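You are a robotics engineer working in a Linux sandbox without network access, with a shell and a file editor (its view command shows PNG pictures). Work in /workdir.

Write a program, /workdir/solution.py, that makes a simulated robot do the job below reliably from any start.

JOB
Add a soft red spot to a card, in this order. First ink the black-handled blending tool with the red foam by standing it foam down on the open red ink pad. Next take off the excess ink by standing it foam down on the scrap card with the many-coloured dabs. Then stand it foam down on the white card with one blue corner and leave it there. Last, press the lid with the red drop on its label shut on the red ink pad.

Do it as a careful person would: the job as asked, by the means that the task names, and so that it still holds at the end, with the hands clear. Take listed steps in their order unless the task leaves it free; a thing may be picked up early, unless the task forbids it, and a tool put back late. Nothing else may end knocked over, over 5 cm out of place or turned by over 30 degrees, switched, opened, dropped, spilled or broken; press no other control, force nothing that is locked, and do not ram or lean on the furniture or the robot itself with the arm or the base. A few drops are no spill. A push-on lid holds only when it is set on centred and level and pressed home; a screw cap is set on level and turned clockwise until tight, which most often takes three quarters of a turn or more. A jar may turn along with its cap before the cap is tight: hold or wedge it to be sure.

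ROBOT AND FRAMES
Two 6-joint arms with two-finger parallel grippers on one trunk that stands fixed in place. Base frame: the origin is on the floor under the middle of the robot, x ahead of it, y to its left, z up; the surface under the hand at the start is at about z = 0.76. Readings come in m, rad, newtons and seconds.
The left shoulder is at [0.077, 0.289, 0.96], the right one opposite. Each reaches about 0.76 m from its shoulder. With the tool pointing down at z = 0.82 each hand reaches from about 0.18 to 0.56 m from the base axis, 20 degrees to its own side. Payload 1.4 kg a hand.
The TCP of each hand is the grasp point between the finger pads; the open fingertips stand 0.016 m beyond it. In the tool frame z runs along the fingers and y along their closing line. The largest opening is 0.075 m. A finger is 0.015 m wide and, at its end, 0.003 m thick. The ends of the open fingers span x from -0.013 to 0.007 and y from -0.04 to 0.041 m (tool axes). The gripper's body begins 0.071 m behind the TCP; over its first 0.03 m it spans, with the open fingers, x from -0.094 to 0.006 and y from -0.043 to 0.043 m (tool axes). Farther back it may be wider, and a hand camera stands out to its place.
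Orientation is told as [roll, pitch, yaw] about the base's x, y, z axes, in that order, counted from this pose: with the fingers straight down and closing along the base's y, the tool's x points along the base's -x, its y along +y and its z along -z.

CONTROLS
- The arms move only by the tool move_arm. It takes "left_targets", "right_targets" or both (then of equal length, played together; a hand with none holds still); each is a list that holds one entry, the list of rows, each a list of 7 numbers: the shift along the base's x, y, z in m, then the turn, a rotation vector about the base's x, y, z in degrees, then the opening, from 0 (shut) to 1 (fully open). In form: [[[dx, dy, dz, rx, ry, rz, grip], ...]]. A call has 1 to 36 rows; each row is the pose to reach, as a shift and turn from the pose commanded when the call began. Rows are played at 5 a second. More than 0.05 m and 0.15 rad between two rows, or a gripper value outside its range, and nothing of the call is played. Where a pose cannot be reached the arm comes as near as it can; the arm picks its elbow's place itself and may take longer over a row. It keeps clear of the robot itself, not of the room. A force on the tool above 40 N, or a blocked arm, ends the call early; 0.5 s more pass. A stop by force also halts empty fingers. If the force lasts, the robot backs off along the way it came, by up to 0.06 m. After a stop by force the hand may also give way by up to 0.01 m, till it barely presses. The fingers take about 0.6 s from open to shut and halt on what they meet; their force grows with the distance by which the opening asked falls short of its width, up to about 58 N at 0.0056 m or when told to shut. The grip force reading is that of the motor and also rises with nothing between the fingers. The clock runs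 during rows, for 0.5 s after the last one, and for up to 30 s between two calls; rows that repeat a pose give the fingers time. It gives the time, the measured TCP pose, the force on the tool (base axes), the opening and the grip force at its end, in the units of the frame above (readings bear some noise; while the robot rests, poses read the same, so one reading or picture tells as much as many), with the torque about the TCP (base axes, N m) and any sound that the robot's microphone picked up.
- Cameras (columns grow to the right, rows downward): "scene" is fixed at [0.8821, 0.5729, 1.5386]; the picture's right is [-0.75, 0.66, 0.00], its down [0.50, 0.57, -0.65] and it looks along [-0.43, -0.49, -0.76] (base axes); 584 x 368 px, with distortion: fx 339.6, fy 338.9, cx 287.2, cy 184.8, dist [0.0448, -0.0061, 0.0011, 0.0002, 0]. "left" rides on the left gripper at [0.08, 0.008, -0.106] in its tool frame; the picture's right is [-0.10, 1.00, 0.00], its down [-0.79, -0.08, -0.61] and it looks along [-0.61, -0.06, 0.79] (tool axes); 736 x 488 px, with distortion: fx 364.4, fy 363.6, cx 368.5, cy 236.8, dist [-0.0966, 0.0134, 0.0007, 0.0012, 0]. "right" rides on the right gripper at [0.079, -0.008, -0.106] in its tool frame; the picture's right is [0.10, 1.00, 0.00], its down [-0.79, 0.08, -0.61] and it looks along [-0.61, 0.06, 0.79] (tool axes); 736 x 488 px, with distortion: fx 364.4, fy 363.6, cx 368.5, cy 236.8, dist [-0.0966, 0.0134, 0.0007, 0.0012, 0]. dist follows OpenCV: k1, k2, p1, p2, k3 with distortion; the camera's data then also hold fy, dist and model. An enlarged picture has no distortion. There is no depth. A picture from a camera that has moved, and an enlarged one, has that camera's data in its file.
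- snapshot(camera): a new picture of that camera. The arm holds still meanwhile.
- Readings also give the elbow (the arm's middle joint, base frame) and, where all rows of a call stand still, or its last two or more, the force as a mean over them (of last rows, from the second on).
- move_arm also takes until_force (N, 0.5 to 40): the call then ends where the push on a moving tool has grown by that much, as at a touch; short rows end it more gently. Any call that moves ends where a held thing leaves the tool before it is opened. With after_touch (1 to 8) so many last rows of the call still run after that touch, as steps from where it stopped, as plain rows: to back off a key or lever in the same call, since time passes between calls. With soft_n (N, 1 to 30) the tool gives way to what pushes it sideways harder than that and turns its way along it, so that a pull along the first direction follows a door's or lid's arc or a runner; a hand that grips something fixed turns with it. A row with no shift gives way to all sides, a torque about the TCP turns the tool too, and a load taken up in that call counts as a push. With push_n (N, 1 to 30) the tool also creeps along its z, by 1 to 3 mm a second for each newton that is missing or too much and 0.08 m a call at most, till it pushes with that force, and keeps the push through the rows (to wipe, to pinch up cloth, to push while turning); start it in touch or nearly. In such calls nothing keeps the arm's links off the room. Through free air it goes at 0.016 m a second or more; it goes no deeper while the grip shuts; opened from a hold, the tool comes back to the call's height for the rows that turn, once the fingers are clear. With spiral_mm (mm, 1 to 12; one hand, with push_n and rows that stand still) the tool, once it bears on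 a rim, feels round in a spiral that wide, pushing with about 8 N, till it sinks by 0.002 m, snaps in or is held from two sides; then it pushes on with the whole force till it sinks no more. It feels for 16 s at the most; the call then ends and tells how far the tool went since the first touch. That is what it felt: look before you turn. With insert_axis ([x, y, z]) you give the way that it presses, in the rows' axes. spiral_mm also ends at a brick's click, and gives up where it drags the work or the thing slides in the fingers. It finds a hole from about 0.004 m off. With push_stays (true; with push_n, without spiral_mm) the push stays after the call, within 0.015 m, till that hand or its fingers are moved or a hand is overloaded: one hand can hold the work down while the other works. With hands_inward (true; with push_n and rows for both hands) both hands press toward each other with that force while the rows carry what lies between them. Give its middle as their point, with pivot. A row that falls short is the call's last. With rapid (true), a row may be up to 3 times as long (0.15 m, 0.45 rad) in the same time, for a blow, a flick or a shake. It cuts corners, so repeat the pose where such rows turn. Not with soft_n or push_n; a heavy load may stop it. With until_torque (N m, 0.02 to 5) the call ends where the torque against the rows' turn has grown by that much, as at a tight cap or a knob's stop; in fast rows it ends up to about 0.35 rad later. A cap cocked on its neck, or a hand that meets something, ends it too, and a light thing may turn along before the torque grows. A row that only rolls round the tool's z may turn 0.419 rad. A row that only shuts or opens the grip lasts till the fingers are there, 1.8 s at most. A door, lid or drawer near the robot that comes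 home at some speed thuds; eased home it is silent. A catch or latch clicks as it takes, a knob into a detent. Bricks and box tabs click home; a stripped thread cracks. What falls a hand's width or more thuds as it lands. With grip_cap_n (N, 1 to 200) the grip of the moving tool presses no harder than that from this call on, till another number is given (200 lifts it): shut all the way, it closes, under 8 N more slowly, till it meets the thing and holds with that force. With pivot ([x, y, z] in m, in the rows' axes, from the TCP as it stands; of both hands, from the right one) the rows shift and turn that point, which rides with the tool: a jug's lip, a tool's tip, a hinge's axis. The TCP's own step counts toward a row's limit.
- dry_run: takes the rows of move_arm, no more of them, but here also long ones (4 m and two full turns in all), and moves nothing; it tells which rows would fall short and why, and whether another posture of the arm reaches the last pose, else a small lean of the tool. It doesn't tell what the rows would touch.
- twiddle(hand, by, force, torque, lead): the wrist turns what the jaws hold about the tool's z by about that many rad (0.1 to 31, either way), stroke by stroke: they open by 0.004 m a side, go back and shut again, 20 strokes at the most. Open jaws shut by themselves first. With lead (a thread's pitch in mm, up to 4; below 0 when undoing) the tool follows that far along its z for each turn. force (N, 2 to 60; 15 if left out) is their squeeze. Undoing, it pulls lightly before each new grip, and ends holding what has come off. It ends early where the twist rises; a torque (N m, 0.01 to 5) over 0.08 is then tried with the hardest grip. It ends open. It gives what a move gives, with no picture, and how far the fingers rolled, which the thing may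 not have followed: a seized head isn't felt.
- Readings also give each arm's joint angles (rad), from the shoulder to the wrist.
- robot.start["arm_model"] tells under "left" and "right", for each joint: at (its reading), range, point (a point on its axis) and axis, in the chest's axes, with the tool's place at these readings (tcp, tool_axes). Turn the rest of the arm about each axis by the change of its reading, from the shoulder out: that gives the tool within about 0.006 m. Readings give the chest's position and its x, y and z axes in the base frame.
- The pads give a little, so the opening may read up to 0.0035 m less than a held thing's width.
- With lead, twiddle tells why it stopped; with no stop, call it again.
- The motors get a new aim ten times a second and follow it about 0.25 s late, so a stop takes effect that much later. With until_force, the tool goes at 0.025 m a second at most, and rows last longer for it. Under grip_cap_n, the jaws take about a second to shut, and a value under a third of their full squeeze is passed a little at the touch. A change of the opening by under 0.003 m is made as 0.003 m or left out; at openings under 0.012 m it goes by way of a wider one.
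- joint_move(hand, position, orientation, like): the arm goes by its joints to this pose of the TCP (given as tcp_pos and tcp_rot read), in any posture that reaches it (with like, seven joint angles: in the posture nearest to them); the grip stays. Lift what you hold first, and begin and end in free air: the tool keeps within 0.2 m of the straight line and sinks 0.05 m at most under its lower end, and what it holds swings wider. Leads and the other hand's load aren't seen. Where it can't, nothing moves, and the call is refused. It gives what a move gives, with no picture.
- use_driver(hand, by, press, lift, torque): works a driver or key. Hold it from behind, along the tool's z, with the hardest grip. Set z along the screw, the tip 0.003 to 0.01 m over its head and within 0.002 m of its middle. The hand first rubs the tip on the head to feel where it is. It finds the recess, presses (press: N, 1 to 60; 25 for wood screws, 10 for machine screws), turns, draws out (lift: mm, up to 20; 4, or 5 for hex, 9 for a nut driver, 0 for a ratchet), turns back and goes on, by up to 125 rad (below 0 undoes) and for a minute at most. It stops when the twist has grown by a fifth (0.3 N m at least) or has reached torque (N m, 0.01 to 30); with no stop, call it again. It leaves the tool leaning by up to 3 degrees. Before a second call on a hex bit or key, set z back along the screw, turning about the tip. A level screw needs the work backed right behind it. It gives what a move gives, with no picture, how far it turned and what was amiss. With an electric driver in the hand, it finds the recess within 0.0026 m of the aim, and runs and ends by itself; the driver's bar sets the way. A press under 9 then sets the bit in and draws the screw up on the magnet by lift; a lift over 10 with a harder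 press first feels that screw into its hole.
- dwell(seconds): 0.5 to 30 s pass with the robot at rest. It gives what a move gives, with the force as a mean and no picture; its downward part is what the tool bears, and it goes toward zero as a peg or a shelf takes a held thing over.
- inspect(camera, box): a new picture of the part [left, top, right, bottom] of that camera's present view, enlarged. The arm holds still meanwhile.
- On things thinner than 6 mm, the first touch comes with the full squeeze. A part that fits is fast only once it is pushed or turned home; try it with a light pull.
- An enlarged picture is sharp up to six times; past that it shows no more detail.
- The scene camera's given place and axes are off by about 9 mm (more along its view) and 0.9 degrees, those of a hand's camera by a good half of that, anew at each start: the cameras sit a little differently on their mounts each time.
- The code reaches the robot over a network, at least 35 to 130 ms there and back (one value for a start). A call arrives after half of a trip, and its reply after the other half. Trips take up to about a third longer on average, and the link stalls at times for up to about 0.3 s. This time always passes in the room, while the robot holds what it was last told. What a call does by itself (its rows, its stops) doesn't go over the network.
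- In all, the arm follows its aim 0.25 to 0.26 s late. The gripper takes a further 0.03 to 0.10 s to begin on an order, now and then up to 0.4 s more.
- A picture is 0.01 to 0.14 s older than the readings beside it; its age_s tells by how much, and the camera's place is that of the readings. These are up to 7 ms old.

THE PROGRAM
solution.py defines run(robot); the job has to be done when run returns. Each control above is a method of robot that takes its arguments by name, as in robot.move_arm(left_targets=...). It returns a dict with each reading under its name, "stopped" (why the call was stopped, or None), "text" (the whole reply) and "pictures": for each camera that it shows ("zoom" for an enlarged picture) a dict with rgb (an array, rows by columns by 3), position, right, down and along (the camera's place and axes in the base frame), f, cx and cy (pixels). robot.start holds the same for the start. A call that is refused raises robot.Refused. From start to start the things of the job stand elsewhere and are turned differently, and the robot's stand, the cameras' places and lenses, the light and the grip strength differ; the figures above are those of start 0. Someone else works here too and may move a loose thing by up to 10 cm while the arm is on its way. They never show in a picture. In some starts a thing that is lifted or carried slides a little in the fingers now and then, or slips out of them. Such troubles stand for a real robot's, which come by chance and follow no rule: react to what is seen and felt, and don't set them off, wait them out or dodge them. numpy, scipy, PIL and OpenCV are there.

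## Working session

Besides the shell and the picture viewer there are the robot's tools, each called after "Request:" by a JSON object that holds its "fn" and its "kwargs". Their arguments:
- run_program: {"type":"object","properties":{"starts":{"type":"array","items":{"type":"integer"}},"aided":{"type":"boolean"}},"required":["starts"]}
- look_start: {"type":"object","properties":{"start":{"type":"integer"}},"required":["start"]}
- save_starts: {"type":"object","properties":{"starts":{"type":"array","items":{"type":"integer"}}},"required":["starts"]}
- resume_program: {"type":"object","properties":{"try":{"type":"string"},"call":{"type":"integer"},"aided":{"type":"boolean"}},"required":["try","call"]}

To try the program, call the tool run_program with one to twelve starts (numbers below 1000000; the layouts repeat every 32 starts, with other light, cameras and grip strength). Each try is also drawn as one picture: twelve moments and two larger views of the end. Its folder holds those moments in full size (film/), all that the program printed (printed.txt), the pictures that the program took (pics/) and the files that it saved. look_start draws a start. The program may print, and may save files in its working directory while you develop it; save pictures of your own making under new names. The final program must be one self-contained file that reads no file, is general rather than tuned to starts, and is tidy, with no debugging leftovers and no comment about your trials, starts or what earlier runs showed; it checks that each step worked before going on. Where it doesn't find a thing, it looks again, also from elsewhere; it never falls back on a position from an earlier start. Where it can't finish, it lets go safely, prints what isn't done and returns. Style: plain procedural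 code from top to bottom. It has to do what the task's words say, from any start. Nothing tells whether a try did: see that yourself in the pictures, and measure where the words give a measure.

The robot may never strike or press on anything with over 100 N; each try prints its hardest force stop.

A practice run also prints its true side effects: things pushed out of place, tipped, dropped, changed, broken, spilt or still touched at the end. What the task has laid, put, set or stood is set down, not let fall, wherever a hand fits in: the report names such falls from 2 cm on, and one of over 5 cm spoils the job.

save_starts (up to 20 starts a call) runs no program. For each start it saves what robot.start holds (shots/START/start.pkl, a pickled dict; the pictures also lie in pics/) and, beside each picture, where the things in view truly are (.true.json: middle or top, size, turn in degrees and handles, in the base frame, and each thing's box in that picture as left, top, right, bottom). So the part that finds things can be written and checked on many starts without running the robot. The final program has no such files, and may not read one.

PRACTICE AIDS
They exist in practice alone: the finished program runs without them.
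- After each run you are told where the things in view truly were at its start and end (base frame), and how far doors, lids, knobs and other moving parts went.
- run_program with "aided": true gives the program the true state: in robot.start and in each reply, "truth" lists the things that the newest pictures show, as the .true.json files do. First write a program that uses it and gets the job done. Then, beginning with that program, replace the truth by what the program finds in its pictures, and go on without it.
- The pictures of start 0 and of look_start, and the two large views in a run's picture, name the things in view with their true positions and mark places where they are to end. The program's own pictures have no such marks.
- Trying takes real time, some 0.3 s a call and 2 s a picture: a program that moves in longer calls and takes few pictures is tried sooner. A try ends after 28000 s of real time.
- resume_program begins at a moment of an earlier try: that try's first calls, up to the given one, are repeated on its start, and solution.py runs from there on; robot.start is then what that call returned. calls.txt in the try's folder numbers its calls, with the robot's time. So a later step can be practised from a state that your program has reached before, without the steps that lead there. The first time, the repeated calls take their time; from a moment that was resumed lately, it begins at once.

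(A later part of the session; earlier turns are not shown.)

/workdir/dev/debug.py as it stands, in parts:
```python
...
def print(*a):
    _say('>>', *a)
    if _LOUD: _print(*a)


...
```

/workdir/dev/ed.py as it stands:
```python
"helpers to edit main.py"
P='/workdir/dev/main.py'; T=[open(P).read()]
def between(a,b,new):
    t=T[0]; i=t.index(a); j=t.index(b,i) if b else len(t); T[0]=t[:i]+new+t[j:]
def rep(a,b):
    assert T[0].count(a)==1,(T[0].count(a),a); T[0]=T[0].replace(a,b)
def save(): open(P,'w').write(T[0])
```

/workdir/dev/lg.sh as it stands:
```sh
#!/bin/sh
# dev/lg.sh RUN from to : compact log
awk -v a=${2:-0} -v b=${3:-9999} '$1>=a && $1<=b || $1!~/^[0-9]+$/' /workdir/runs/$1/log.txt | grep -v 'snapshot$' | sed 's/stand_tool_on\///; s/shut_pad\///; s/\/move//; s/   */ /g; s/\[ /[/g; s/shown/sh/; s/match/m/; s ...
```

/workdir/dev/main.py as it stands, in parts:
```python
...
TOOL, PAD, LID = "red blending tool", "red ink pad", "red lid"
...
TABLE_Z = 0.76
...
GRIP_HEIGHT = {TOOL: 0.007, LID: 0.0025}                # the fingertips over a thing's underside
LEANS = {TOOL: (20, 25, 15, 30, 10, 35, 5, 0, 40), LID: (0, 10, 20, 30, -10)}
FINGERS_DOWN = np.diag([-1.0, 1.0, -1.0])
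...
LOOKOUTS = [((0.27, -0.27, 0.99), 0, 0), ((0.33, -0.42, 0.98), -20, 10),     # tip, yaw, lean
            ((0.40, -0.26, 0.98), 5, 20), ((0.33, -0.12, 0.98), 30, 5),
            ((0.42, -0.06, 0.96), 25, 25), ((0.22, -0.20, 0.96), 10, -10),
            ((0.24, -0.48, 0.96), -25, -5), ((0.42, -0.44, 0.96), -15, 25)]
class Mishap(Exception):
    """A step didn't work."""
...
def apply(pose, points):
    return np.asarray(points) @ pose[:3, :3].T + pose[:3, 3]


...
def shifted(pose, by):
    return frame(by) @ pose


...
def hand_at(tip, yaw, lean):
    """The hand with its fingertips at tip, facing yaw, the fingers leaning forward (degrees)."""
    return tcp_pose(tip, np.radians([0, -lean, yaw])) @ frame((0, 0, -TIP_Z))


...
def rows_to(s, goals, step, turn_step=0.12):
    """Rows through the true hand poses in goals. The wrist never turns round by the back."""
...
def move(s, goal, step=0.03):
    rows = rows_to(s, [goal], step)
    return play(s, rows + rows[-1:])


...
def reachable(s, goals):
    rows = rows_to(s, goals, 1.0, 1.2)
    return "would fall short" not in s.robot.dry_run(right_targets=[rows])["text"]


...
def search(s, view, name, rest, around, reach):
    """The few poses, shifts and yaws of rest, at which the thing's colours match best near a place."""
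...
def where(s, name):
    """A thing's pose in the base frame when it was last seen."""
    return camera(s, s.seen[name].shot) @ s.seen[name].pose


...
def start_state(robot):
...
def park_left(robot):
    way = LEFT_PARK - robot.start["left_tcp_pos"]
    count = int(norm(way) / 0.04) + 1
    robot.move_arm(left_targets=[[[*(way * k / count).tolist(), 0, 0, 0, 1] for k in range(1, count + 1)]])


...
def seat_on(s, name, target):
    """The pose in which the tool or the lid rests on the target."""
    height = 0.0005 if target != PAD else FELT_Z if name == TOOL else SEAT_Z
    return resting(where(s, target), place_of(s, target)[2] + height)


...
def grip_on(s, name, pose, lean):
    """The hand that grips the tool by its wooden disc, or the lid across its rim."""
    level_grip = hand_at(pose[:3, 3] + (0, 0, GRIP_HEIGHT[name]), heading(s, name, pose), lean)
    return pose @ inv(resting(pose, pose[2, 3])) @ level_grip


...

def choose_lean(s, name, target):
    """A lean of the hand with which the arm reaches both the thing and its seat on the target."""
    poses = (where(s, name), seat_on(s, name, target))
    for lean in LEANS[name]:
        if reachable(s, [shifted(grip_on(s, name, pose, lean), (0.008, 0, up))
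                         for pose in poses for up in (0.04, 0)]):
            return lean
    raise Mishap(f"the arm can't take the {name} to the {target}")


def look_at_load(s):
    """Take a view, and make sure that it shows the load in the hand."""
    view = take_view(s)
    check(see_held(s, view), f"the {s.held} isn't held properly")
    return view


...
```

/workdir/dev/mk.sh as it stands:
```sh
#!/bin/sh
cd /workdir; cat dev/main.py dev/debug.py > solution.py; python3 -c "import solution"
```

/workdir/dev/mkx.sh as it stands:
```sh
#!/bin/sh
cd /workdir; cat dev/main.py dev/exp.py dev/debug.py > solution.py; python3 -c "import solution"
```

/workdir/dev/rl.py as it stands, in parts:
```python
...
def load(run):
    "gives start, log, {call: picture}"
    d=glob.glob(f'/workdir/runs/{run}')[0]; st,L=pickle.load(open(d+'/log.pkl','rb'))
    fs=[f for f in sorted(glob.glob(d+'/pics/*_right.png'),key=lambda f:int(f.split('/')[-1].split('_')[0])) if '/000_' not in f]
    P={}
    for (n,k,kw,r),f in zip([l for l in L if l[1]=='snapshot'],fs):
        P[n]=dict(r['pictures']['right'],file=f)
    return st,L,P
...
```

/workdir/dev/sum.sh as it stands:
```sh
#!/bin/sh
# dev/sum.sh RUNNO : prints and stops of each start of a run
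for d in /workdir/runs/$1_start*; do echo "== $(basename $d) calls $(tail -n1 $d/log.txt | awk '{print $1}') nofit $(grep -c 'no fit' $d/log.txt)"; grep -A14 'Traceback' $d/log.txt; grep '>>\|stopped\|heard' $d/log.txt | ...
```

```bash
cd /workdir && sh dev/lg.sh 013_start12 0 40; python3 - <<'E'
import pickle
st,log=pickle.load(open('runs/013_start12/log.pkl','rb'))
n=0
for e in log:
    if e[1]=='dry_run':
        print(e[0],e[2],e[3]['text']); n+=1
        if n>2: break
for e in log:
    if e[1]=='move_arm' and 'out of reach' in e[3]['text']:
        print(e[0],e[3]['text']); break
E
```

```text
 1 park_left t3 tip [309.8 -242.8 215.2] d [0 0 0] F [1. -0. 0.] gap 75.0 0N 
 2 survey t4 tip [272.4 -269. 230.6] d [-39.7 -27. 14.8] F [2. 1. 2.] gap 75.0 0N 
 4 survey t6 tip [320.5 -420.7 220. ] d [54.7 -149.8 -10.7] F [-3. 1. -1.] gap 75.0 0N 
 6 survey t8 tip [405.4 -260.1 219.5] d [76.3 159.7 -1.3] F [-4. -1. -2.] gap 75.0 0N 
 8 survey t10 tip [329.6 -117.4 221.4] d [-70. 140.1 1.9] F [-3. -3. -2.] gap 75.0 0N 
 9 white card [544.6 -214.8 -21.8] yaw 0.6 tilt 1.7 sh 1.00 m 0.99 | true [539. -224. 1.] yNone tNone
 9 pad [308.6 -198. -10.8] yaw -178.5 tilt 1.6 sh 1.00 m 1.00 | true [289. -203. 8.] y1.0 t0
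 9 lid [383. -51.1 -4.5] yaw -89.5 tilt 0.7 sh 1.00 m 1.00 | true [370. -60. 7.] y-90.0 t0
 9 tool [294.3 -363.6 4.1] yaw 5.0 tilt 5.5 sh 1.00 m 0.85 | true [277. -368. 42.] y37.0 t0
 9 scrap card [468.3 -458.6 2.5] yaw 8.8 tilt 0.2 sh 1.00 m 1.00 | true [450. -460. 1.] yNone tNone
 9 white card [554.3 -221.2 0.7] yaw 0.7 tilt 0.2 sh 1.00 m 0.99 | true [539. -224. 1.] yNone tNone
 9 no fit pad [300.8 -195.5 0. ]
 9 no fit lid [381. -50.4 0. ]
 9 no fit tool [293.6 -363.5 0. ]
 9 scrap card [472.1 -450. 3.3] yaw 9.1 tilt 0.4 sh 0.50 m 1.00 | true [450. -460. 1.] yNone tNone
 9 white card [557.4 -212.6 4.2] yaw 0.9 tilt 0.4 sh 1.00 m 0.99 | true [539. -224. 1.] yNone tNone
 9 no fit pad [299.4 -195.5 0. ]
 9 lid [384.3 -51. 0.2] yaw -88.6 tilt 0.3 sh 0.51 m 1.00 | true [370. -60. 7.] y-90.0 t0
 9 no fit tool [292.9 -363.5 0. ]
 9 no fit scrap card [472. -450.2 0. ]
 9 white card [549.7 -204.6 -2.6] yaw 1.1 tilt 1.4 sh 1.00 m 0.99 | true [539. -224. 1.] yNone tNone
 9 no fit pad [299. -197. 0.]
 9 lid [378.8 -47. -0.3] yaw -89.1 tilt 0.5 sh 1.00 m 0.99 | true [370. -60. 7.] y-90.0 t0
 9 no fit tool [291.8 -364.9 0. ]
 13 transfer/pick/set_grip t13 tip [330.2 -119.2 238.7] d [0 0 0] F [-3. -2. -2.] gap 52.0 0N 
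 14 transfer/pick/hover/travel t15 tip [295.3 -364.7 111.5] d [-42.9 -241.6 -122.5] F [3. 0. 1.] gap 52.0 0N 
 15 tool [295.9 -367.4 2.3] yaw 6.3 tilt 0.5 sh 1.00 m 0.97 | true [277. -368. 42.] y37.0 t0
 16 transfer/pick/lower t17 tip [294.6 -366.1 85.8] d [2. -4.1 -25. ] F [-1. 1. 1.] gap 52.0 0N 
 17 transfer/pick/lower t18 tip [301.5 -368.2 64. ] d [1.3 -1.3 -25. ] F [-0. -0. 2.] gap 52.0 0N 
 18 transfer/pick/lower t20 tip [296.6 -368.3 40.4] d [-5.4 0.8 -24.6] F [1. 1. 2.] gap 52.0 0N 
 19 tool [296.4 -367. 1.4] yaw 6.4 tilt 1.0 sh 1.00 m 0.95 | true [277. -368. 42.] y37.0 t0
 20 transfer/pick/lower t21 tip [297.2 -366.4 32.4] d [-0.3 1.7 -8. ] F [0. -0. 2.] gap 52.0 0N 
 21 transfer/pick/lower t22 tip [296.4 -366.2 24. ] d [-1. -0.5 -8. ] F [-0. 0. 2.] gap 52.0 0N 
 22 transfer/pick/lower t23 tip [296.9 -367. 16.7] d [-0.3 -0.7 -8. ] F [0. 1. 2.] gap 52.0 0N 
 23 transfer/pick/lower t24 tip [297.1 -366.9 10.9] d [-0.6 0.1 -8. ] F [-1. 0. 9.] gap 52.0 0N 
 24 transfer/pick/lower t25 tip [296.8 -367.6 11.1] d [-0.8 -0.1 -2.5] F [-3. 2. 10.] gap 52.0 0N 
 25 transfer/pick/lower t26 tip [296.8 -367.6 11.1] d [-0.5 0.6 -2.7] F [-3. 2. 10.] gap 52.0 0N 
 25 >> Trying again: the hand is blocked.
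 26 transfer/put_back/let_go/rise t28 tip [287.5 -365.4 105.1] d [0. 0. 105.7] F [-0. 2. -2.] gap 52.0 0N 
 27 tool [295.4 -366.4 1.8] yaw 5.8 tilt 0.5 sh 1.00 m 0.97 | true [277. -368. 42.] y37.0 t0
 27 pad [308. -198.9 -4.7] yaw -178.5 tilt 0.6 sh 0.62 m 0.98 | true [289. -203. 8.] y1.0 t0
 29 transfer/pick/set_grip t30 tip [287.6 -365.5 105.2] d [0 0 0] F [-1. 1. -2.] gap 52.0 0N 
 30 transfer/pick/hover/travel t31 tip [298.5 -368.1 122.8] d [6.1 -0.4 11.4] F [2. -1. 0.] gap 52.0 0N 
 31 transfer/pick/hover/settle t32 tip [296.8 -366.2 110.2] d [-3.1 1.7 -13.9] F [-1. -1. 2.] gap 52.0 0N 
 32 tool [296.3 -365.9 3. ] yaw 8.4 tilt 0.5 sh 1.00 m 0.96 | true [277. -368. 42.] y37.0 t0
 33 transfer/pick/lower t33 tip [298. -365.7 83.8] d [-0.1 0.5 -25. ] F [0. -2. 2.] gap 52.0 0N 
 34 transfer/pick/lower t35 tip [296.1 -364.9 60.7] d [-1.7 -0.1 -25. ] F [-0. -1. 2.] gap 52.0 0N 
 35 transfer/pick/lower t36 tip [297.4 -366.1 39.5] d [0.1 -0.8 -20.7] F [1. 0. 2.] gap 52.0 0N 
 36 tool [297.6 -367.1 1.8] yaw 10.4 tilt 1.0 sh 1.00 m 0.98 | true [277. -368. 42.] y37.0 t0
 37 transfer/pick/lower t37 tip [297.8 -367. 31.3] d [0.2 -0.7 -8. ] F [-1. 0. 1.] gap 52.0 0N 
 38 transfer/pick/lower t38 tip [297.8 -367.1 23.2] d [-0.4 0. -8. ] F [-0. 2. 2.] gap 52.0 0N 
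 39 transfer/pick/lower t39 tip [297.8 -367.2 23.2] d [-0.3 0.1 -8. ] F [1. 1. 2.] gap 52.0 0N 
 40 transfer/pick/lower t40 tip [297.7 -367.2 23.1] d [-0.3 0.1 -8. ] F [1. 0. 2.] gap 52.0 0N 
10 {'right_targets': [[[-0.035837483495160305, -0.2412757938184908, -0.18877639762446785, -1.088934102867909, -18.800363237055098, -45.2869296865529, 1.0], [-0.035837483495160305, -0.2412757938184908, -0.2287763976244679, -1.088934102867909, -18.800363237055098, -45.2869296865529, 1.0], [-0.027335101572364684, -0.07926821318792229, -0.17979182970433516, 5.795397028291256, -11.779116112819564, -6.94186767053035, 1.0], [-0.027335101572364684, -0.07926821318792229, -0.2197918297043352, 5.795397028291256, -11.779116112819564, -6.941867670530354, 1.0]]]} right hand would fall short: row 2, 3 (row 2: the arm would meet the robot's body; short by 0.021 m and 0.0 rad; another posture of the arm reaches the last pose)
11 {'right_targets': [[[-0.03726512369017965, -0.2409053905972533, -0.18953275263702596, -0.4493249624962801, -23.88625129363674, -44.89943156760214, 1.0], [-0.03726512369017965, -0.2409053905972533, -0.229532752637026, -0.4493249624962801, -23.88625129363674, -44.89943156760214, 1.0], [-0.02874070990134875, -0.07987594807363996, -0.18042614154557102, 8.033619785757834, -16.25357190231357, -6.913593134535538, 1.0], [-0.02874070990134875, -0.07987594807363996, -0.22042614154557105, 8.033619785757834, -16.25357190231357, -6.913593134535538, 1.0]]]} right hand would fall short: row 2, 3 (row 2: the arm would meet the robot's body; short by 0.037 m and 0.0 rad; another posture of the arm reaches the last pose)
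12 {'right_targets': [[[-0.034353401340524836, -0.24166845315571434, -0.1881513002073053, -1.724545972586325, -13.71064693603519, -45.614127324848496, 1.0], [-0.034353401340524836, -0.24166845315571434, -0.22815130020730534, -1.724545972586325, -13.71064693603519, -45.614127324848496, 1.0], [-0.02588409801368524, -0.07864085102470333, -0.17929339879977513, 3.5572609547911127, -7.304588090681116, -6.961238796202543, 1.0], [-0.02588409801368524, -0.07864085102470333, -0.21929339879977516, 3.5572609547911127, -7.304588090681116, -6.961238796202543, 1.0]]]} every row is in reach
25 time_s: 26.1
left_tcp_pos: [0.2773, 0.4164, 0.9706]
left_tcp_rot: [0.009, -0.012, 0.0]
left_ft_force: [-0.7, -1.4, -1.8]
left_ft_torque: [0.1, -0.03, 0.06]
left_finger_gap: 0.075
left_grip_force: 0.1
left_joint angles: [-0.417, 0.04, 0.0, 1.819, 1.267, 1.574, -0.417]
left_elbow: [0.0881, 0.312, 1.224]
right_tcp_pos: [0.2866, -0.3659, 0.7756]
right_tcp_rot: [-0.002, -0.264, -0.281]
right_ft_force: [-3.4, 1.9, 10.5]
right_ft_torque: [-0.17, 0.06, 0.02]
right_finger_gap: 0.052
right_grip_force: 0.0
right_joint angles: [-0.281, 0.168, 0.0, 2.567, 0.143, 1.573, 0.0]
right_elbow: [0.121, -0.3181, 1.22]
right hand out of reach, approached as far as the arm can: row 1 (row 1: the arm would meet the robot's body; short by 0.003 m and 0.0 rad)
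right joints allow a turn about the tool's z of: [2.094, 0.0]
chest position: [-0.0, 0.0001, 0.9599]
chest axes: [[1.0, 0.0, 0.0001], [0.0, 1.0, -0.0002], [-0.0001, 0.0002, 1.0]]
```

```bash
cd /workdir && cat > dev/exp.py <<'E'

def run(robot):
    s = start_state(robot)
    park_left(robot)
    move(s, hand_at(*LOOKOUTS[0]), 0.04)
    sh = apply(s.chest, s.arm_model["point"][0])
    print(sh)
    import re
    for b in (0, -25, 35):
      for z in (0.005, 0.05):
        for lean in (-20, -10, 0, 10, 20, 30, 40):
            rs = np.arange(0.10, 0.62, 0.015)
            order = np.r_[rs[rs > 0.33], rs[rs <= 0.33][::-1]]
            goals = [hand_at((sh[0] + r * np.cos(np.radians(b)), sh[1] + r * np.sin(np.radians(b)), TABLE_Z + z), b, lean) for r in order]
            rows = rows_to(s, goals, 1.0, 3)
            t = robot.dry_run(right_targets=[rows])["text"]
            m = re.search(r"row ([0-9, ]+) \(", t)
            bad = [int(k) - 1 for k in m.group(1).split(",")] if m else []
            ok = [order[i] for i in range(len(order)) if i not in bad]
            print(b, z, lean, len(rows), "%.3f %.3f" % (min(ok), max(ok)) if ok else None, t[:60] if not m else "")
E
sh dev/mkx.sh
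```

```text
(no output)
```

Request:
{"fn": "run_program", "kwargs": {"starts": [12], "aided": true}}

```text
start 12: the program ran to its end; ended at 10 s after 44 calls; force stops 0; side effects: none; picture: runs/014_start12/film.png
truly, at the start (base frame, m): blending tool for red ink middle [0.277, -0.368, 0.802], turned 37.0 degrees; red ink pad middle [0.289, -0.203, 0.768], turned 1.0 degrees; scrap card with trial dabs middle [0.45, -0.46, 0.761], its own corners [[0.373, -0.416, 0.76], [0.388, -0.523, 0.76], [0.527, -0.504, 0.76], [0.512, -0.397, 0.76]], 100% lying open; white card with a blue corner middle [0.539, -0.224, 0.761], its own corners [[0.469, -0.169, 0.76], [0.469, -0.277, 0.76], [0.609, -0.278, 0.76], [0.609, -0.17, 0.76]], 100% lying open; red ink pad lid middle [0.37, -0.06, 0.767], turned -90.0 degrees; red foam pad middle [0.277, -0.368, 0.763], turned 37.0 degrees; blue ink pad middle [0.545, -0.092, 0.768], turned -59.0 degrees; blending tool for blue ink middle [0.553, -0.306, 0.773], turned -84.0 degrees; blue foam pad middle [0.591, -0.301, 0.779], turned -84.0 degrees; cream card middle [0.52, 0.265, 0.761], its own corners [[0.452, 0.321, 0.76], [0.448, 0.213, 0.76], [0.588, 0.208, 0.76], [0.592, 0.316, 0.76]], 100% lying open; blue ink pad lid middle [0.634, -0.049, 0.767], turned -64.0 degrees
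truly, at the end (base frame, m): blending tool for red ink middle [0.277, -0.368, 0.802], turned 37.0 degrees; red ink pad middle [0.289, -0.203, 0.768], turned 1.0 degrees; scrap card with trial dabs middle [0.45, -0.46, 0.761], its own corners [[0.373, -0.416, 0.76], [0.388, -0.523, 0.76], [0.527, -0.504, 0.76], [0.512, -0.397, 0.76]], 100% lying open; white card with a blue corner middle [0.539, -0.224, 0.761], its own corners [[0.469, -0.169, 0.76], [0.469, -0.277, 0.76], [0.609, -0.278, 0.76], [0.609, -0.17, 0.76]], 100% lying open; red foam pad middle [0.277, -0.368, 0.763], turned 37.0 degrees; stamping platform lid middle [0.528, 0.48, 0.773], turned to -0.5 degrees (shut 0.0, open 171.0); red ink pad lid middle [0.37, -0.06, 0.767], turned -90.0 degrees; stamping platform middle [0.531, 0.48, 0.769], turned -90.0 degrees; cream card middle [0.52, 0.265, 0.761], its own corners [[0.452, 0.321, 0.76], [0.448, 0.213, 0.76], [0.588, 0.208, 0.76], [0.592, 0.316, 0.76]], 100% lying open; blending tool for blue ink middle [0.553, -0.306, 0.773], turned -84.0 degrees; blue foam pad middle [0.591, -0.301, 0.779], turned -84.0 degrees; blue ink pad middle [0.545, -0.092, 0.768], turned -59.0 degrees
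truly, parts that move: stamping platform lid turns from 0 (shut) to 171 (open) degrees: -0.5 at the start, -0.5 to -0.5 on the way, -0.5 at the end
```

```bash
cd /workdir && grep '>>' runs/014_start12/log.txt | cut -c1-150; tail -n 5 runs/014_start12/log.txt | cut -c1-200
```

```text
  2 >> [ 0.1 -0.3  0.9]
  3 >> 0 0.005 -20 35 0.115 0.400 
  4 >> 0 0.005 -10 35 0.130 0.445 
  5 >> 0 0.005 0 35 0.145 0.490 
  6 >> 0 0.005 10 35 0.175 0.535 
  7 >> 0 0.005 20 35 0.250 0.580 
  8 >> 0 0.005 30 35 0.265 0.610 
  9 >> 0 0.005 40 35 0.280 0.610 
 10 >> 0 0.05 -20 35 0.130 0.370 
 11 >> 0 0.05 -10 35 0.145 0.430 
 12 >> 0 0.05 0 35 0.175 0.475 
 13 >> 0 0.05 10 35 0.190 0.520 
 14 >> 0 0.05 20 35 0.205 0.565 
 15 >> 0 0.05 30 35 0.205 0.610 
 16 >> 0 0.05 40 35 0.280 0.610 
 17 >> -25 0.005 -20 35 0.145 0.385 
 18 >> -25 0.005 -10 35 0.145 0.445 
 19 >> -25 0.005 0 35 0.160 0.475 
 20 >> -25 0.005 10 35 0.175 0.535 
 21 >> -25 0.005 20 35 0.265 0.580 
 22 >> -25 0.005 30 35 0.295 0.610 
 23 >> -25 0.005 40 35 0.295 0.610 
 24 >> -25 0.05 -20 35 0.145 0.370 
 25 >> -25 0.05 -10 35 0.145 0.430 
 26 >> -25 0.05 0 35 0.175 0.475 
 27 >> -25 0.05 10 35 0.190 0.520 
 28 >> -25 0.05 20 35 0.205 0.565 
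 29 >> -25 0.05 30 35 0.220 0.610 
 30 >> -25 0.05 40 35 0.295 0.610 
 31 >> 35 0.005 -20 35 0.160 0.385 
 32 >> 35 0.005 -10 35 0.175 0.445 
 33 >> 35 0.005 0 35 0.190 0.490 
 34 >> 35 0.005 10 35 0.205 0.535 
 35 >> 35 0.005 20 35 0.265 0.580 
 36 >> 35 0.005 30 35 0.295 0.610 
 37 >> 35 0.005 40 35 0.295 0.610 
 38 >> 35 0.05 -20 35 0.175 0.370 
 39 >> 35 0.05 -10 35 0.175 0.430 
 40 >> 35 0.05 0 35 0.175 0.475 
 41 >> 35 0.05 10 35 0.190 0.520 
 42 >> 35 0.05 20 35 0.205 0.565 
 43 >> 35 0.05 30 35 0.220 0.610 
 44 >> 35 0.05 40 35 0.310 0.610 
 40 >> 35 0.05 0 35 0.175 0.475 
 41 >> 35 0.05 10 35 0.190 0.520 
 42 >> 35 0.05 20 35 0.205 0.565 
 43 >> 35 0.05 30 35 0.220 0.610 
 44 >> 35 0.05 40 35 0.310 0.610 
```

```bash
cd /workdir && python3 - <<'E'
import json,glob,numpy as np
N={'blending tool for red ink':'T','red ink pad':'P','red ink pad lid':'L','scrap card with trial dabs':'S','white card with a blue corner':'C'}
for n in range(40):
    d={}
    for f in glob.glob(f'shots/{n}/pics/*.true.json'):
        j=json.load(open(f))
        j=j if isinstance(j,list) else j.get('things',j)
        for t in j:
            if t['name'] in N: d[N[t['name']]]=t
    out=''
    for k in 'TPSCL':
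        if k in d:
            c=np.array(d[k]['centre'][:2])-(0.077,-0.289)
            out+=' %s r%3.0f b%4.0f'%(k,1000*np.hypot(*c),np.degrees(np.arctan2(c[1],c[0])))+(' y%4.0f'%d[k]['yaw'] if k in 'PL' else '')+' |'
    print('%2d'%n,out)
E
```

```text
 0  T r368 b   5 | P r267 b  26 y -20 | S r440 b -16 | C r525 b  13 | L r442 b  39 y -90 |
 1  T r287 b  -7 | P r295 b  31 y 171 | S r392 b -18 | C r476 b  14 | L r405 b  44 y -90 |
 2  T r276 b  -3 | P r358 b  17 y  76 | S r456 b -22 | C r516 b   7 | L r412 b  34 y -90 |
 3  T r324 b  -5 | P r383 b  16 y 162 | S r456 b -22 | C r516 b   7 | L r412 b  34 y -90 |
 4  T r427 b -14 | P r252 b  18 y  64 | S r456 b -22 | C r516 b   7 | L r412 b  34 y -90 |
 5  T r380 b -18 | P r353 b  17 y -59 | S r456 b -22 | C r516 b   7 | L r412 b  34 y -90 |
 6  T r369 b -12 | P r312 b   8 y -98 | S r456 b -22 | C r516 b   7 | L r412 b  34 y -90 |
 7  T r449 b -19 | P r246 b   4 y  34 | S r434 b -31 | C r462 b   2 | L r343 b  31 y -90 |
 8  T r349 b  -4 | P r309 b  13 y  61 | S r456 b -22 | C r516 b   7 | L r412 b  34 y -90 |
 9  T r384 b  -3 | P r293 b  33 y 108 | S r392 b -18 | C r476 b  14 | L r405 b  44 y -90 |
10  T r352 b  -8 | P r257 b  12 y  50 | S r456 b -22 | C r516 b   7 | L r412 b  34 y -90 |
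11  T r410 b  -1 | P r273 b   8 y 149 | S r456 b -22 | C r516 b   7 | L r412 b  34 y -90 |
12  T r215 b -22 | P r229 b  22 y   1 | S r410 b -25 | C r467 b   8 | L r372 b  38 y -90 |
13  T r417 b  -2 | P r260 b  14 y 143 | S r456 b -22 | C r516 b   7 | L r412 b  34 y -90 |
14  T r320 b -12 | P r304 b  33 y  16 | S r440 b -16 | C r525 b  13 | L r442 b  39 y -90 |
15  T r201 b  -8 | P r207 b  21 y  -1 | S r410 b -25 | C r467 b   8 | L r372 b  38 y -90 |
16  T r240 b -31 | P r256 b  15 y  20 | S r434 b -31 | C r462 b   2 | L r343 b  31 y -90 |
17  T r306 b  -8 | P r288 b  11 y-131 | S r456 b -22 | C r516 b   7 | L r412 b  34 y -90 |
18  T r266 b  -4 | P r305 b  22 y   1 | S r456 b -22 | C r516 b   7 | L r412 b  34 y -90 |
19  T r301 b  -4 | P r282 b  17 y -30 | S r410 b -25 | C r467 b   8 | L r372 b  38 y -90 |
20  T r313 b   5 | P r361 b  21 y-178 | S r392 b -18 | C r476 b  14 | L r405 b  44 y -90 |
21  T r406 b   5 | P r402 b  16 y-174 | S r440 b -16 | C r525 b  13 | L r442 b  39 y -90 |
22  T r489 b  -9 | P r338 b  14 y-169 | S r456 b -22 | C r516 b   7 | L r412 b  34 y -90 |
23  T r313 b  -6 | P r249 b  15 y  50 | S r456 b -22 | C r516 b   7 | L r412 b  34 y -90 |
24  T r327 b -11 | P r256 b  13 y -66 | S r477 b -28 | C r512 b   2 | L r387 b  28 y -90 |
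25  T r402 b  -9 | P r186 b   6 y  78 | S r434 b -31 | C r462 b   2 | L r343 b  31 y -90 |
26  T r288 b -20 | P r336 b  18 y  71 | S r456 b -22 | C r516 b   7 | L r412 b  34 y -90 |
27  T r248 b -16 | P r267 b  14 y -94 | S r434 b -31 | C r462 b   2 | L r343 b  31 y -90 |
28  T r460 b -10 | P r289 b  18 y  18 | S r456 b -22 | C r516 b   7 | L r412 b  34 y -90 |
29  T r445 b -15 | P r327 b  11 y  32 | S r477 b -28 | C r512 b   2 | L r387 b  28 y -90 |
30  T r390 b -16 | P r290 b   7 y 178 | S r456 b -22 | C r516 b   7 | L r412 b  34 y -90 |
31  T r333 b -21 | P r307 b  14 y -92 | S r456 b -22 | C r516 b   7 | L r412 b  34 y -90 |
32  T r368 b   5 | P r267 b  26 y -20 | S r440 b -16 | C r525 b  13 | L r442 b  39 y -90 |
33  T r287 b  -7 | P r295 b  31 y 171 | S r392 b -18 | C r476 b  14 | L r405 b  44 y -90 |
34  T r276 b  -3 | P r358 b  17 y  76 | S r456 b -22 | C r516 b   7 | L r412 b  34 y -90 |
35  T r324 b  -5 | P r383 b  16 y 162 | S r456 b -22 | C r516 b   7 | L r412 b  34 y -90 |
36  T r427 b -14 | P r252 b  18 y  64 | S r456 b -22 | C r516 b   7 | L r412 b  34 y -90 |
37  T r380 b -18 | P r353 b  17 y -59 | S r456 b -22 | C r516 b   7 | L r412 b  34 y -90 |
38  T r369 b -12 | P r312 b   8 y -99 | S r456 b -22 | C r516 b   7 | L r412 b  34 y -90 |
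39  T r449 b -19 | P r246 b   4 y  34 | S r434 b -31 | C r462 b   2 | L r343 b  31 y -90 |
```

```bash
cd /workdir && PYTHONPATH=dev python3 - <<'E'
from ed import *
between('def choose_lean','def look_at_load','''def choose_lean(s, name, target):
    """A lean of the hand with which the arm reaches both the thing and its seat, with room to spare."""
    poses = (where(s, name), seat_on(s, name, target))
    for spare in (0.025, 0.012, 0.004):
        margins = [(spare / 2, 0, 0.04), (spare / 2, 0, 0), (-spare, 0, -spare / 2), (-spare, 0, 0.04)]
        for lean in LEANS[name]:
            if reachable(s, [shifted(grip_on(s, name, pose, lean), by) for pose in poses for by in margins]):
                return lean
    raise Mishap(f"the arm can't take the {name} to the {target}")


''')
rep("LEANS = {TOOL: (20, 25, 15, 30, 10, 35, 5, 0, 40), LID: (0, 10, 20, 30, -10)}","LEANS = {TOOL: (20, 25, 15, 10, 5, 30, 0, 35, -5, 40, -10), LID: (0, 10, 20, -10, 30, -20)}")
save()
E
sh dev/mk.sh
```

```text
(no output)
```

Request:
{"fn": "run_program", "kwargs": {"starts": [12,15,25,16], "aided": true}}

```text
start 12: the program ran to its end; ended at 76 s after 101 calls; force stops 0; side effects: none; picture: runs/015_start12/film.png
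truly, at the start (base frame, m): blending tool for red ink middle [0.277, -0.368, 0.802], turned 37.0 degrees; red ink pad middle [0.289, -0.203, 0.768], turned 1.0 degrees; scrap card with trial dabs middle [0.45, -0.46, 0.761], its own corners [[0.373, -0.416, 0.76], [0.388, -0.523, 0.76], [0.527, -0.504, 0.76], [0.512, -0.397, 0.76]], 100% lying open; white card with a blue corner middle [0.539, -0.224, 0.761], its own corners [[0.469, -0.169, 0.76], [0.469, -0.277, 0.76], [0.609, -0.278, 0.76], [0.609, -0.17, 0.76]], 100% lying open; red ink pad lid middle [0.37, -0.06, 0.767], turned -90.0 degrees; red foam pad middle [0.277, -0.368, 0.763], turned 37.0 degrees; blue ink pad middle [0.545, -0.092, 0.768], turned -59.0 degrees; blending tool for blue ink middle [0.553, -0.306, 0.773], turned -84.0 degrees; blue foam pad middle [0.591, -0.301, 0.779], turned -84.0 degrees; cream card middle [0.52, 0.265, 0.761], its own corners [[0.452, 0.321, 0.76], [0.448, 0.213, 0.76], [0.588, 0.208, 0.76], [0.592, 0.316, 0.76]], 100% lying open; blue ink pad lid middle [0.634, -0.049, 0.767], turned -64.0 degrees
truly, at the end (base frame, m): blending tool for red ink middle [0.277, -0.368, 0.802], turned 37.0 degrees; red ink pad middle [0.289, -0.203, 0.768], turned 1.0 degrees; scrap card with trial dabs middle [0.45, -0.46, 0.761], its own corners [[0.373, -0.416, 0.76], [0.388, -0.523, 0.76], [0.527, -0.504, 0.76], [0.512, -0.397, 0.76]], 100% lying open; white card with a blue corner middle [0.539, -0.224, 0.761], its own corners [[0.469, -0.169, 0.76], [0.469, -0.277, 0.76], [0.609, -0.278, 0.76], [0.609, -0.17, 0.76]], 100% lying open; red foam pad middle [0.277, -0.368, 0.763], turned 37.0 degrees; blending tool for blue ink middle [0.553, -0.306, 0.773], turned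 -84.0 degrees; stamping platform lid middle [0.528, 0.48, 0.773], turned to -0.5 degrees (shut 0.0, open 171.0); blue foam pad middle [0.591, -0.301, 0.779], turned -84.0 degrees; red ink pad lid middle [0.37, -0.06, 0.767], turned -90.0 degrees; stamping platform middle [0.531, 0.48, 0.769], turned -90.0 degrees; cream card middle [0.52, 0.265, 0.761], its own corners [[0.452, 0.321, 0.76], [0.448, 0.213, 0.76], [0.588, 0.208, 0.76], [0.592, 0.316, 0.76]], 100% lying open; ink roller middle [0.517, -0.67, 0.767], turned -90.0 degrees; blue ink pad middle [0.545, -0.092, 0.768], turned -59.0 degrees
truly, parts that move: stamping platform lid turns from 0 (shut) to 171 (open) degrees: -0.5 at the start, -0.5 to -0.5 on the way, -0.5 at the end; rubber roller turns from 0 (shut) to 360 (open) degrees: 1.8 at the start, 1.8 to 1.8 on the way, 1.8 at the end

start 15: the program ran to its end; ended at 70 s after 97 calls; force stops 0; side effects: none; picture: runs/015_start15/film.png
truly, at the start (base frame, m): blending tool for red ink middle [0.276, -0.316, 0.802], turned -107.0 degrees; red ink pad middle [0.271, -0.216, 0.768], turned -1.0 degrees; scrap card with trial dabs middle [0.45, -0.46, 0.761], its own corners [[0.373, -0.416, 0.76], [0.388, -0.523, 0.76], [0.527, -0.504, 0.76], [0.512, -0.397, 0.76]], 100% lying open; white card with a blue corner middle [0.539, -0.224, 0.761], its own corners [[0.469, -0.169, 0.76], [0.469, -0.277, 0.76], [0.609, -0.278, 0.76], [0.609, -0.17, 0.76]], 100% lying open; red ink pad lid middle [0.37, -0.06, 0.767], turned -90.0 degrees; red foam pad middle [0.276, -0.316, 0.763], turned -107.0 degrees; blue ink pad middle [0.545, -0.092, 0.768], turned -59.0 degrees; blending tool for blue ink middle [0.553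, -0.306, 0.773], turned -84.0 degrees; blue foam pad middle [0.591, -0.301, 0.779], turned -84.0 degrees; cream card middle [0.52, 0.265, 0.761], its own corners [[0.452, 0.321, 0.76], [0.448, 0.213, 0.76], [0.588, 0.208, 0.76], [0.592, 0.316, 0.76]], 100% lying open; blue ink pad lid middle [0.634, -0.049, 0.767], turned -64.0 degrees
truly, at the end (base frame, m): blending tool for red ink middle [0.276, -0.316, 0.802], turned -107.0 degrees; red ink pad middle [0.271, -0.216, 0.768], turned -1.0 degrees; scrap card with trial dabs middle [0.45, -0.46, 0.761], its own corners [[0.373, -0.416, 0.76], [0.388, -0.523, 0.76], [0.527, -0.504, 0.76], [0.512, -0.397, 0.76]], 100% lying open; white card with a blue corner middle [0.539, -0.224, 0.761], its own corners [[0.469, -0.169, 0.76], [0.469, -0.277, 0.76], [0.609, -0.278, 0.76], [0.609, -0.17, 0.76]], 100% lying open; red foam pad middle [0.276, -0.316, 0.763], turned -107.0 degrees; red ink pad lid middle [0.37, -0.06, 0.767], turned -90.0 degrees; stamping platform lid middle [0.528, 0.48, 0.773], turned to -0.5 degrees (shut 0.0, open 171.0); blending tool for blue ink middle [0.553, -0.306, 0.773], turned -84.0 degrees; stamping platform middle [0.531, 0.48, 0.769], turned -90.0 degrees; cream card middle [0.52, 0.265, 0.761], its own corners [[0.452, 0.321, 0.76], [0.448, 0.213, 0.76], [0.588, 0.208, 0.76], [0.592, 0.316, 0.76]], 100% lying open; blue ink pad middle [0.545, -0.092, 0.768], turned -59.0 degrees; ink roller middle [0.517, -0.67, 0.767], turned -90.0 degrees
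truly, parts that move: stamping platform lid turns from 0 (shut) to 171 (open) degrees: -0.5 at the start, -0.5 to -0.5 on the way, -0.5 at the end; rubber roller turns from 0 (shut) to 360 (open) degrees: 1.8 at the start, 1.8 to 1.8 on the way, 1.8 at the end

start 25: the program ran to its end; ended at 168 s after 162 calls; force stops 0; side effects: none; picture: runs/015_start25/film.png
truly, at the start (base frame, m): blending tool for red ink middle [0.474, -0.353, 0.802], turned -8.0 degrees; red ink pad middle [0.262, -0.268, 0.768], turned 78.0 degrees; scrap card with trial dabs middle [0.45, -0.51, 0.761], its own corners [[0.373, -0.466, 0.76], [0.388, -0.573, 0.76], [0.527, -0.554, 0.76], [0.512, -0.447, 0.76]], 100% lying open; white card with a blue corner middle [0.539, -0.273, 0.761], its own corners [[0.47, -0.219, 0.76], [0.469, -0.327, 0.76], [0.609, -0.328, 0.76], [0.609, -0.22, 0.76]], 100% lying open; red ink pad lid middle [0.37, -0.11, 0.767], turned -90.0 degrees; blue ink pad middle [0.545, -0.142, 0.768], turned -59.0 degrees; cream card middle [0.52, 0.215, 0.761], its own corners [[0.452, 0.271, 0.76], [0.448, 0.163, 0.76], [0.588, 0.159, 0.76], [0.592, 0.267, 0.76]], 100% lying open; red foam pad middle [0.474, -0.353, 0.763], turned -8.0 degrees; blue ink pad lid middle [0.634, -0.099, 0.767], turned -64.0 degrees
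truly, at the end (base frame, m): blending tool for red ink middle [0.477, -0.351, 0.802], turned -7.0 degrees; red ink pad middle [0.262, -0.268, 0.768], turned 78.0 degrees; scrap card with trial dabs middle [0.45, -0.51, 0.761], its own corners [[0.373, -0.466, 0.76], [0.388, -0.573, 0.76], [0.527, -0.554, 0.76], [0.512, -0.447, 0.76]], 100% lying open; white card with a blue corner middle [0.538, -0.274, 0.761], its own corners [[0.469, -0.218, 0.76], [0.467, -0.326, 0.76], [0.607, -0.329, 0.76], [0.609, -0.221, 0.76]], 100% lying open; red ink pad lid middle [0.37, -0.11, 0.767], turned -90.0 degrees; stamping platform lid middle [0.528, 0.43, 0.773], turned to -0.5 degrees (shut 0.0, open 171.0); stamping platform middle [0.531, 0.43, 0.769], turned -90.0 degrees; red foam pad middle [0.477, -0.351, 0.763], turned -7.0 degrees; cream card middle [0.52, 0.215, 0.761], its own corners [[0.452, 0.271, 0.76], [0.448, 0.163, 0.76], [0.588, 0.159, 0.76], [0.592, 0.267, 0.76]], 100% lying open; blue ink pad middle [0.545, -0.142, 0.768], turned -59.0 degrees; blending tool for blue ink middle [0.553, -0.356, 0.773], turned -84.0 degrees; blue foam pad middle [0.592, -0.351, 0.779], turned -84.0 degrees
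truly, parts that move: stamping platform lid turns from 0 (shut) to 171 (open) degrees: -0.5 at the start, -0.5 to -0.5 on the way, -0.5 at the end

start 16: the program ran to its end; ended at 231 s after 206 calls; force stops 0; side effects: none; picture: runs/015_start16/film.png
truly, at the start (base frame, m): blending tool for red ink middle [0.283, -0.412, 0.802], turned -52.0 degrees; red ink pad middle [0.324, -0.223, 0.768], turned 20.0 degrees; scrap card with trial dabs middle [0.45, -0.51, 0.761], its own corners [[0.373, -0.466, 0.76], [0.388, -0.573, 0.76], [0.527, -0.554, 0.76], [0.512, -0.447, 0.76]], 100% lying open; white card with a blue corner middle [0.539, -0.273, 0.761], its own corners [[0.47, -0.219, 0.76], [0.469, -0.327, 0.76], [0.609, -0.328, 0.76], [0.609, -0.22, 0.76]], 100% lying open; red foam pad middle [0.283, -0.412, 0.763], turned -52.0 degrees; red ink pad lid middle [0.37, -0.11, 0.767], turned -90.0 degrees; blending tool for blue ink middle [0.553, -0.356, 0.773], turned -84.0 degrees; blue foam pad middle [0.592, -0.351, 0.779], turned -84.0 degrees; blue ink pad middle [0.545, -0.142, 0.768], turned -59.0 degrees; cream card middle [0.52, 0.215, 0.761], its own corners [[0.452, 0.271, 0.76], [0.448, 0.163, 0.76], [0.588, 0.159, 0.76], [0.592, 0.267, 0.76]], 100% lying open; blue ink pad lid middle [0.634, -0.099, 0.767], turned -64.0 degrees
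truly, at the end (base frame, m): blending tool for red ink middle [0.539, -0.273, 0.803], turned -20.0 degrees; red ink pad middle [0.331, -0.223, 0.768], turned 22.0 degrees; scrap card with trial dabs middle [0.448, -0.509, 0.761], its own corners [[0.373, -0.462, 0.76], [0.384, -0.57, 0.76], [0.523, -0.556, 0.76], [0.512, -0.448, 0.76]], 100% lying open; white card with a blue corner middle [0.54, -0.273, 0.76], its own corners [[0.471, -0.219, 0.76], [0.47, -0.327, 0.76], [0.609, -0.328, 0.76], [0.61, -0.22, 0.76]], 100% lying open; red ink pad lid middle [0.331, -0.223, 0.772], turned -160.0 degrees; red foam pad middle [0.539, -0.273, 0.764], turned -20.0 degrees; blending tool for blue ink middle [0.553, -0.356, 0.773], turned -84.0 degrees; blue ink pad middle [0.545, -0.142, 0.768], turned -59.0 degrees; blue foam pad middle [0.592, -0.351, 0.779], turned -84.0 degrees; stamping platform lid middle [0.528, 0.43, 0.773], turned to -0.5 degrees (shut 0.0, open 171.0); stamping platform middle [0.531, 0.43, 0.769], turned -90.0 degrees; blue ink pad lid middle [0.634, -0.099, 0.767], turned -64.0 degrees; cream card middle [0.52, 0.215, 0.761], its own corners [[0.452, 0.271, 0.76], [0.448, 0.163, 0.76], [0.588, 0.159, 0.76], [0.592, 0.267, 0.76]], 100% lying open; teal ink pad lid middle [0.75, -0.29, 0.772], turned -87.0 degrees; teal ink pad middle [0.75, -0.29, 0.768], turned -87.0 degrees; yellow ink pad lid middle [0.754, -0.168, 0.772], turned -97.0 degrees
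truly, parts that move: stamping platform lid turns from 0 (shut) to 171 (open) degrees: -0.5 at the start, -0.5 to -0.5 on the way, -0.5 at the end; rubber roller turns from 0 (shut) to 360 (open) degrees: 1.8 at the start, 1.8 to 1.8 on the way, 1.8 at the end; heat tool switch turns from -12 (shut) to 12 (open) degrees: -12 at the start, -12 to -12 on the way, -12 at the end
```

```bash
cd /workdir && sh dev/sum.sh 015
```

```text
== 015_start12 calls 101 nofit 26
 29 >> Trying again: the hand is blocked.
 45 >> Trying again: the red blending tool has moved.
 60 >> Trying again: the red blending tool has moved.
 75 >> Trying again: the red blending tool has moved.
 85 >> Trying again: the red blending tool is gone.
 99 >> Trying again: the red blending tool has moved.
101 >> Not done: ink the tool; blot it on the scrap card; stand it on the white card; shut the ink pad (the tool doesn't stand on the red ink pad).
== 015_start15 calls 97 nofit 27
 22 >> Trying again: the red blending tool has moved.
 36 >> Trying again: the red blending tool has moved.
 50 >> Trying again: the red blending tool has moved.
 64 >> Trying again: the red blending tool has moved.
 73 >> Trying again: the red blending tool is gone.
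 95 >> Trying again: the red blending tool has moved.
 97 >> Not done: ink the tool; blot it on the scrap card; stand it on the white card; shut the ink pad (the tool doesn't stand on the red ink pad).
== 015_start16 calls 206 nofit 17
 22 >> Trying again: the red blending tool has moved.
 43 >> Trying again: the red blending tool isn't held properly.
197 press_lid/push t220 tip [ 330.6 -220.6 17. ] d [0 0 0] F [-1. -1. 25.] gap 20.0 0N push24 heard=snap
206 >> Done: the tool is inked and blotted and stands on the white card; the pad is shut.
== 015_start25 calls 162 nofit 36
 30 >> Trying again: the red blending tool isn't held properly.
 59 >> Trying again: the red blending tool has moved.
 78 >> Trying again: the red blending tool has moved.
104 >> Trying again: the red blending tool isn't held properly.
132 >> Trying again: the red blending tool has moved.
156 >> Trying again: the red blending tool has moved.
162 >> Not done: ink the tool; blot it on the scrap card; stand it on the white card; shut the ink pad (the tool doesn't stand on the red ink pad).
```

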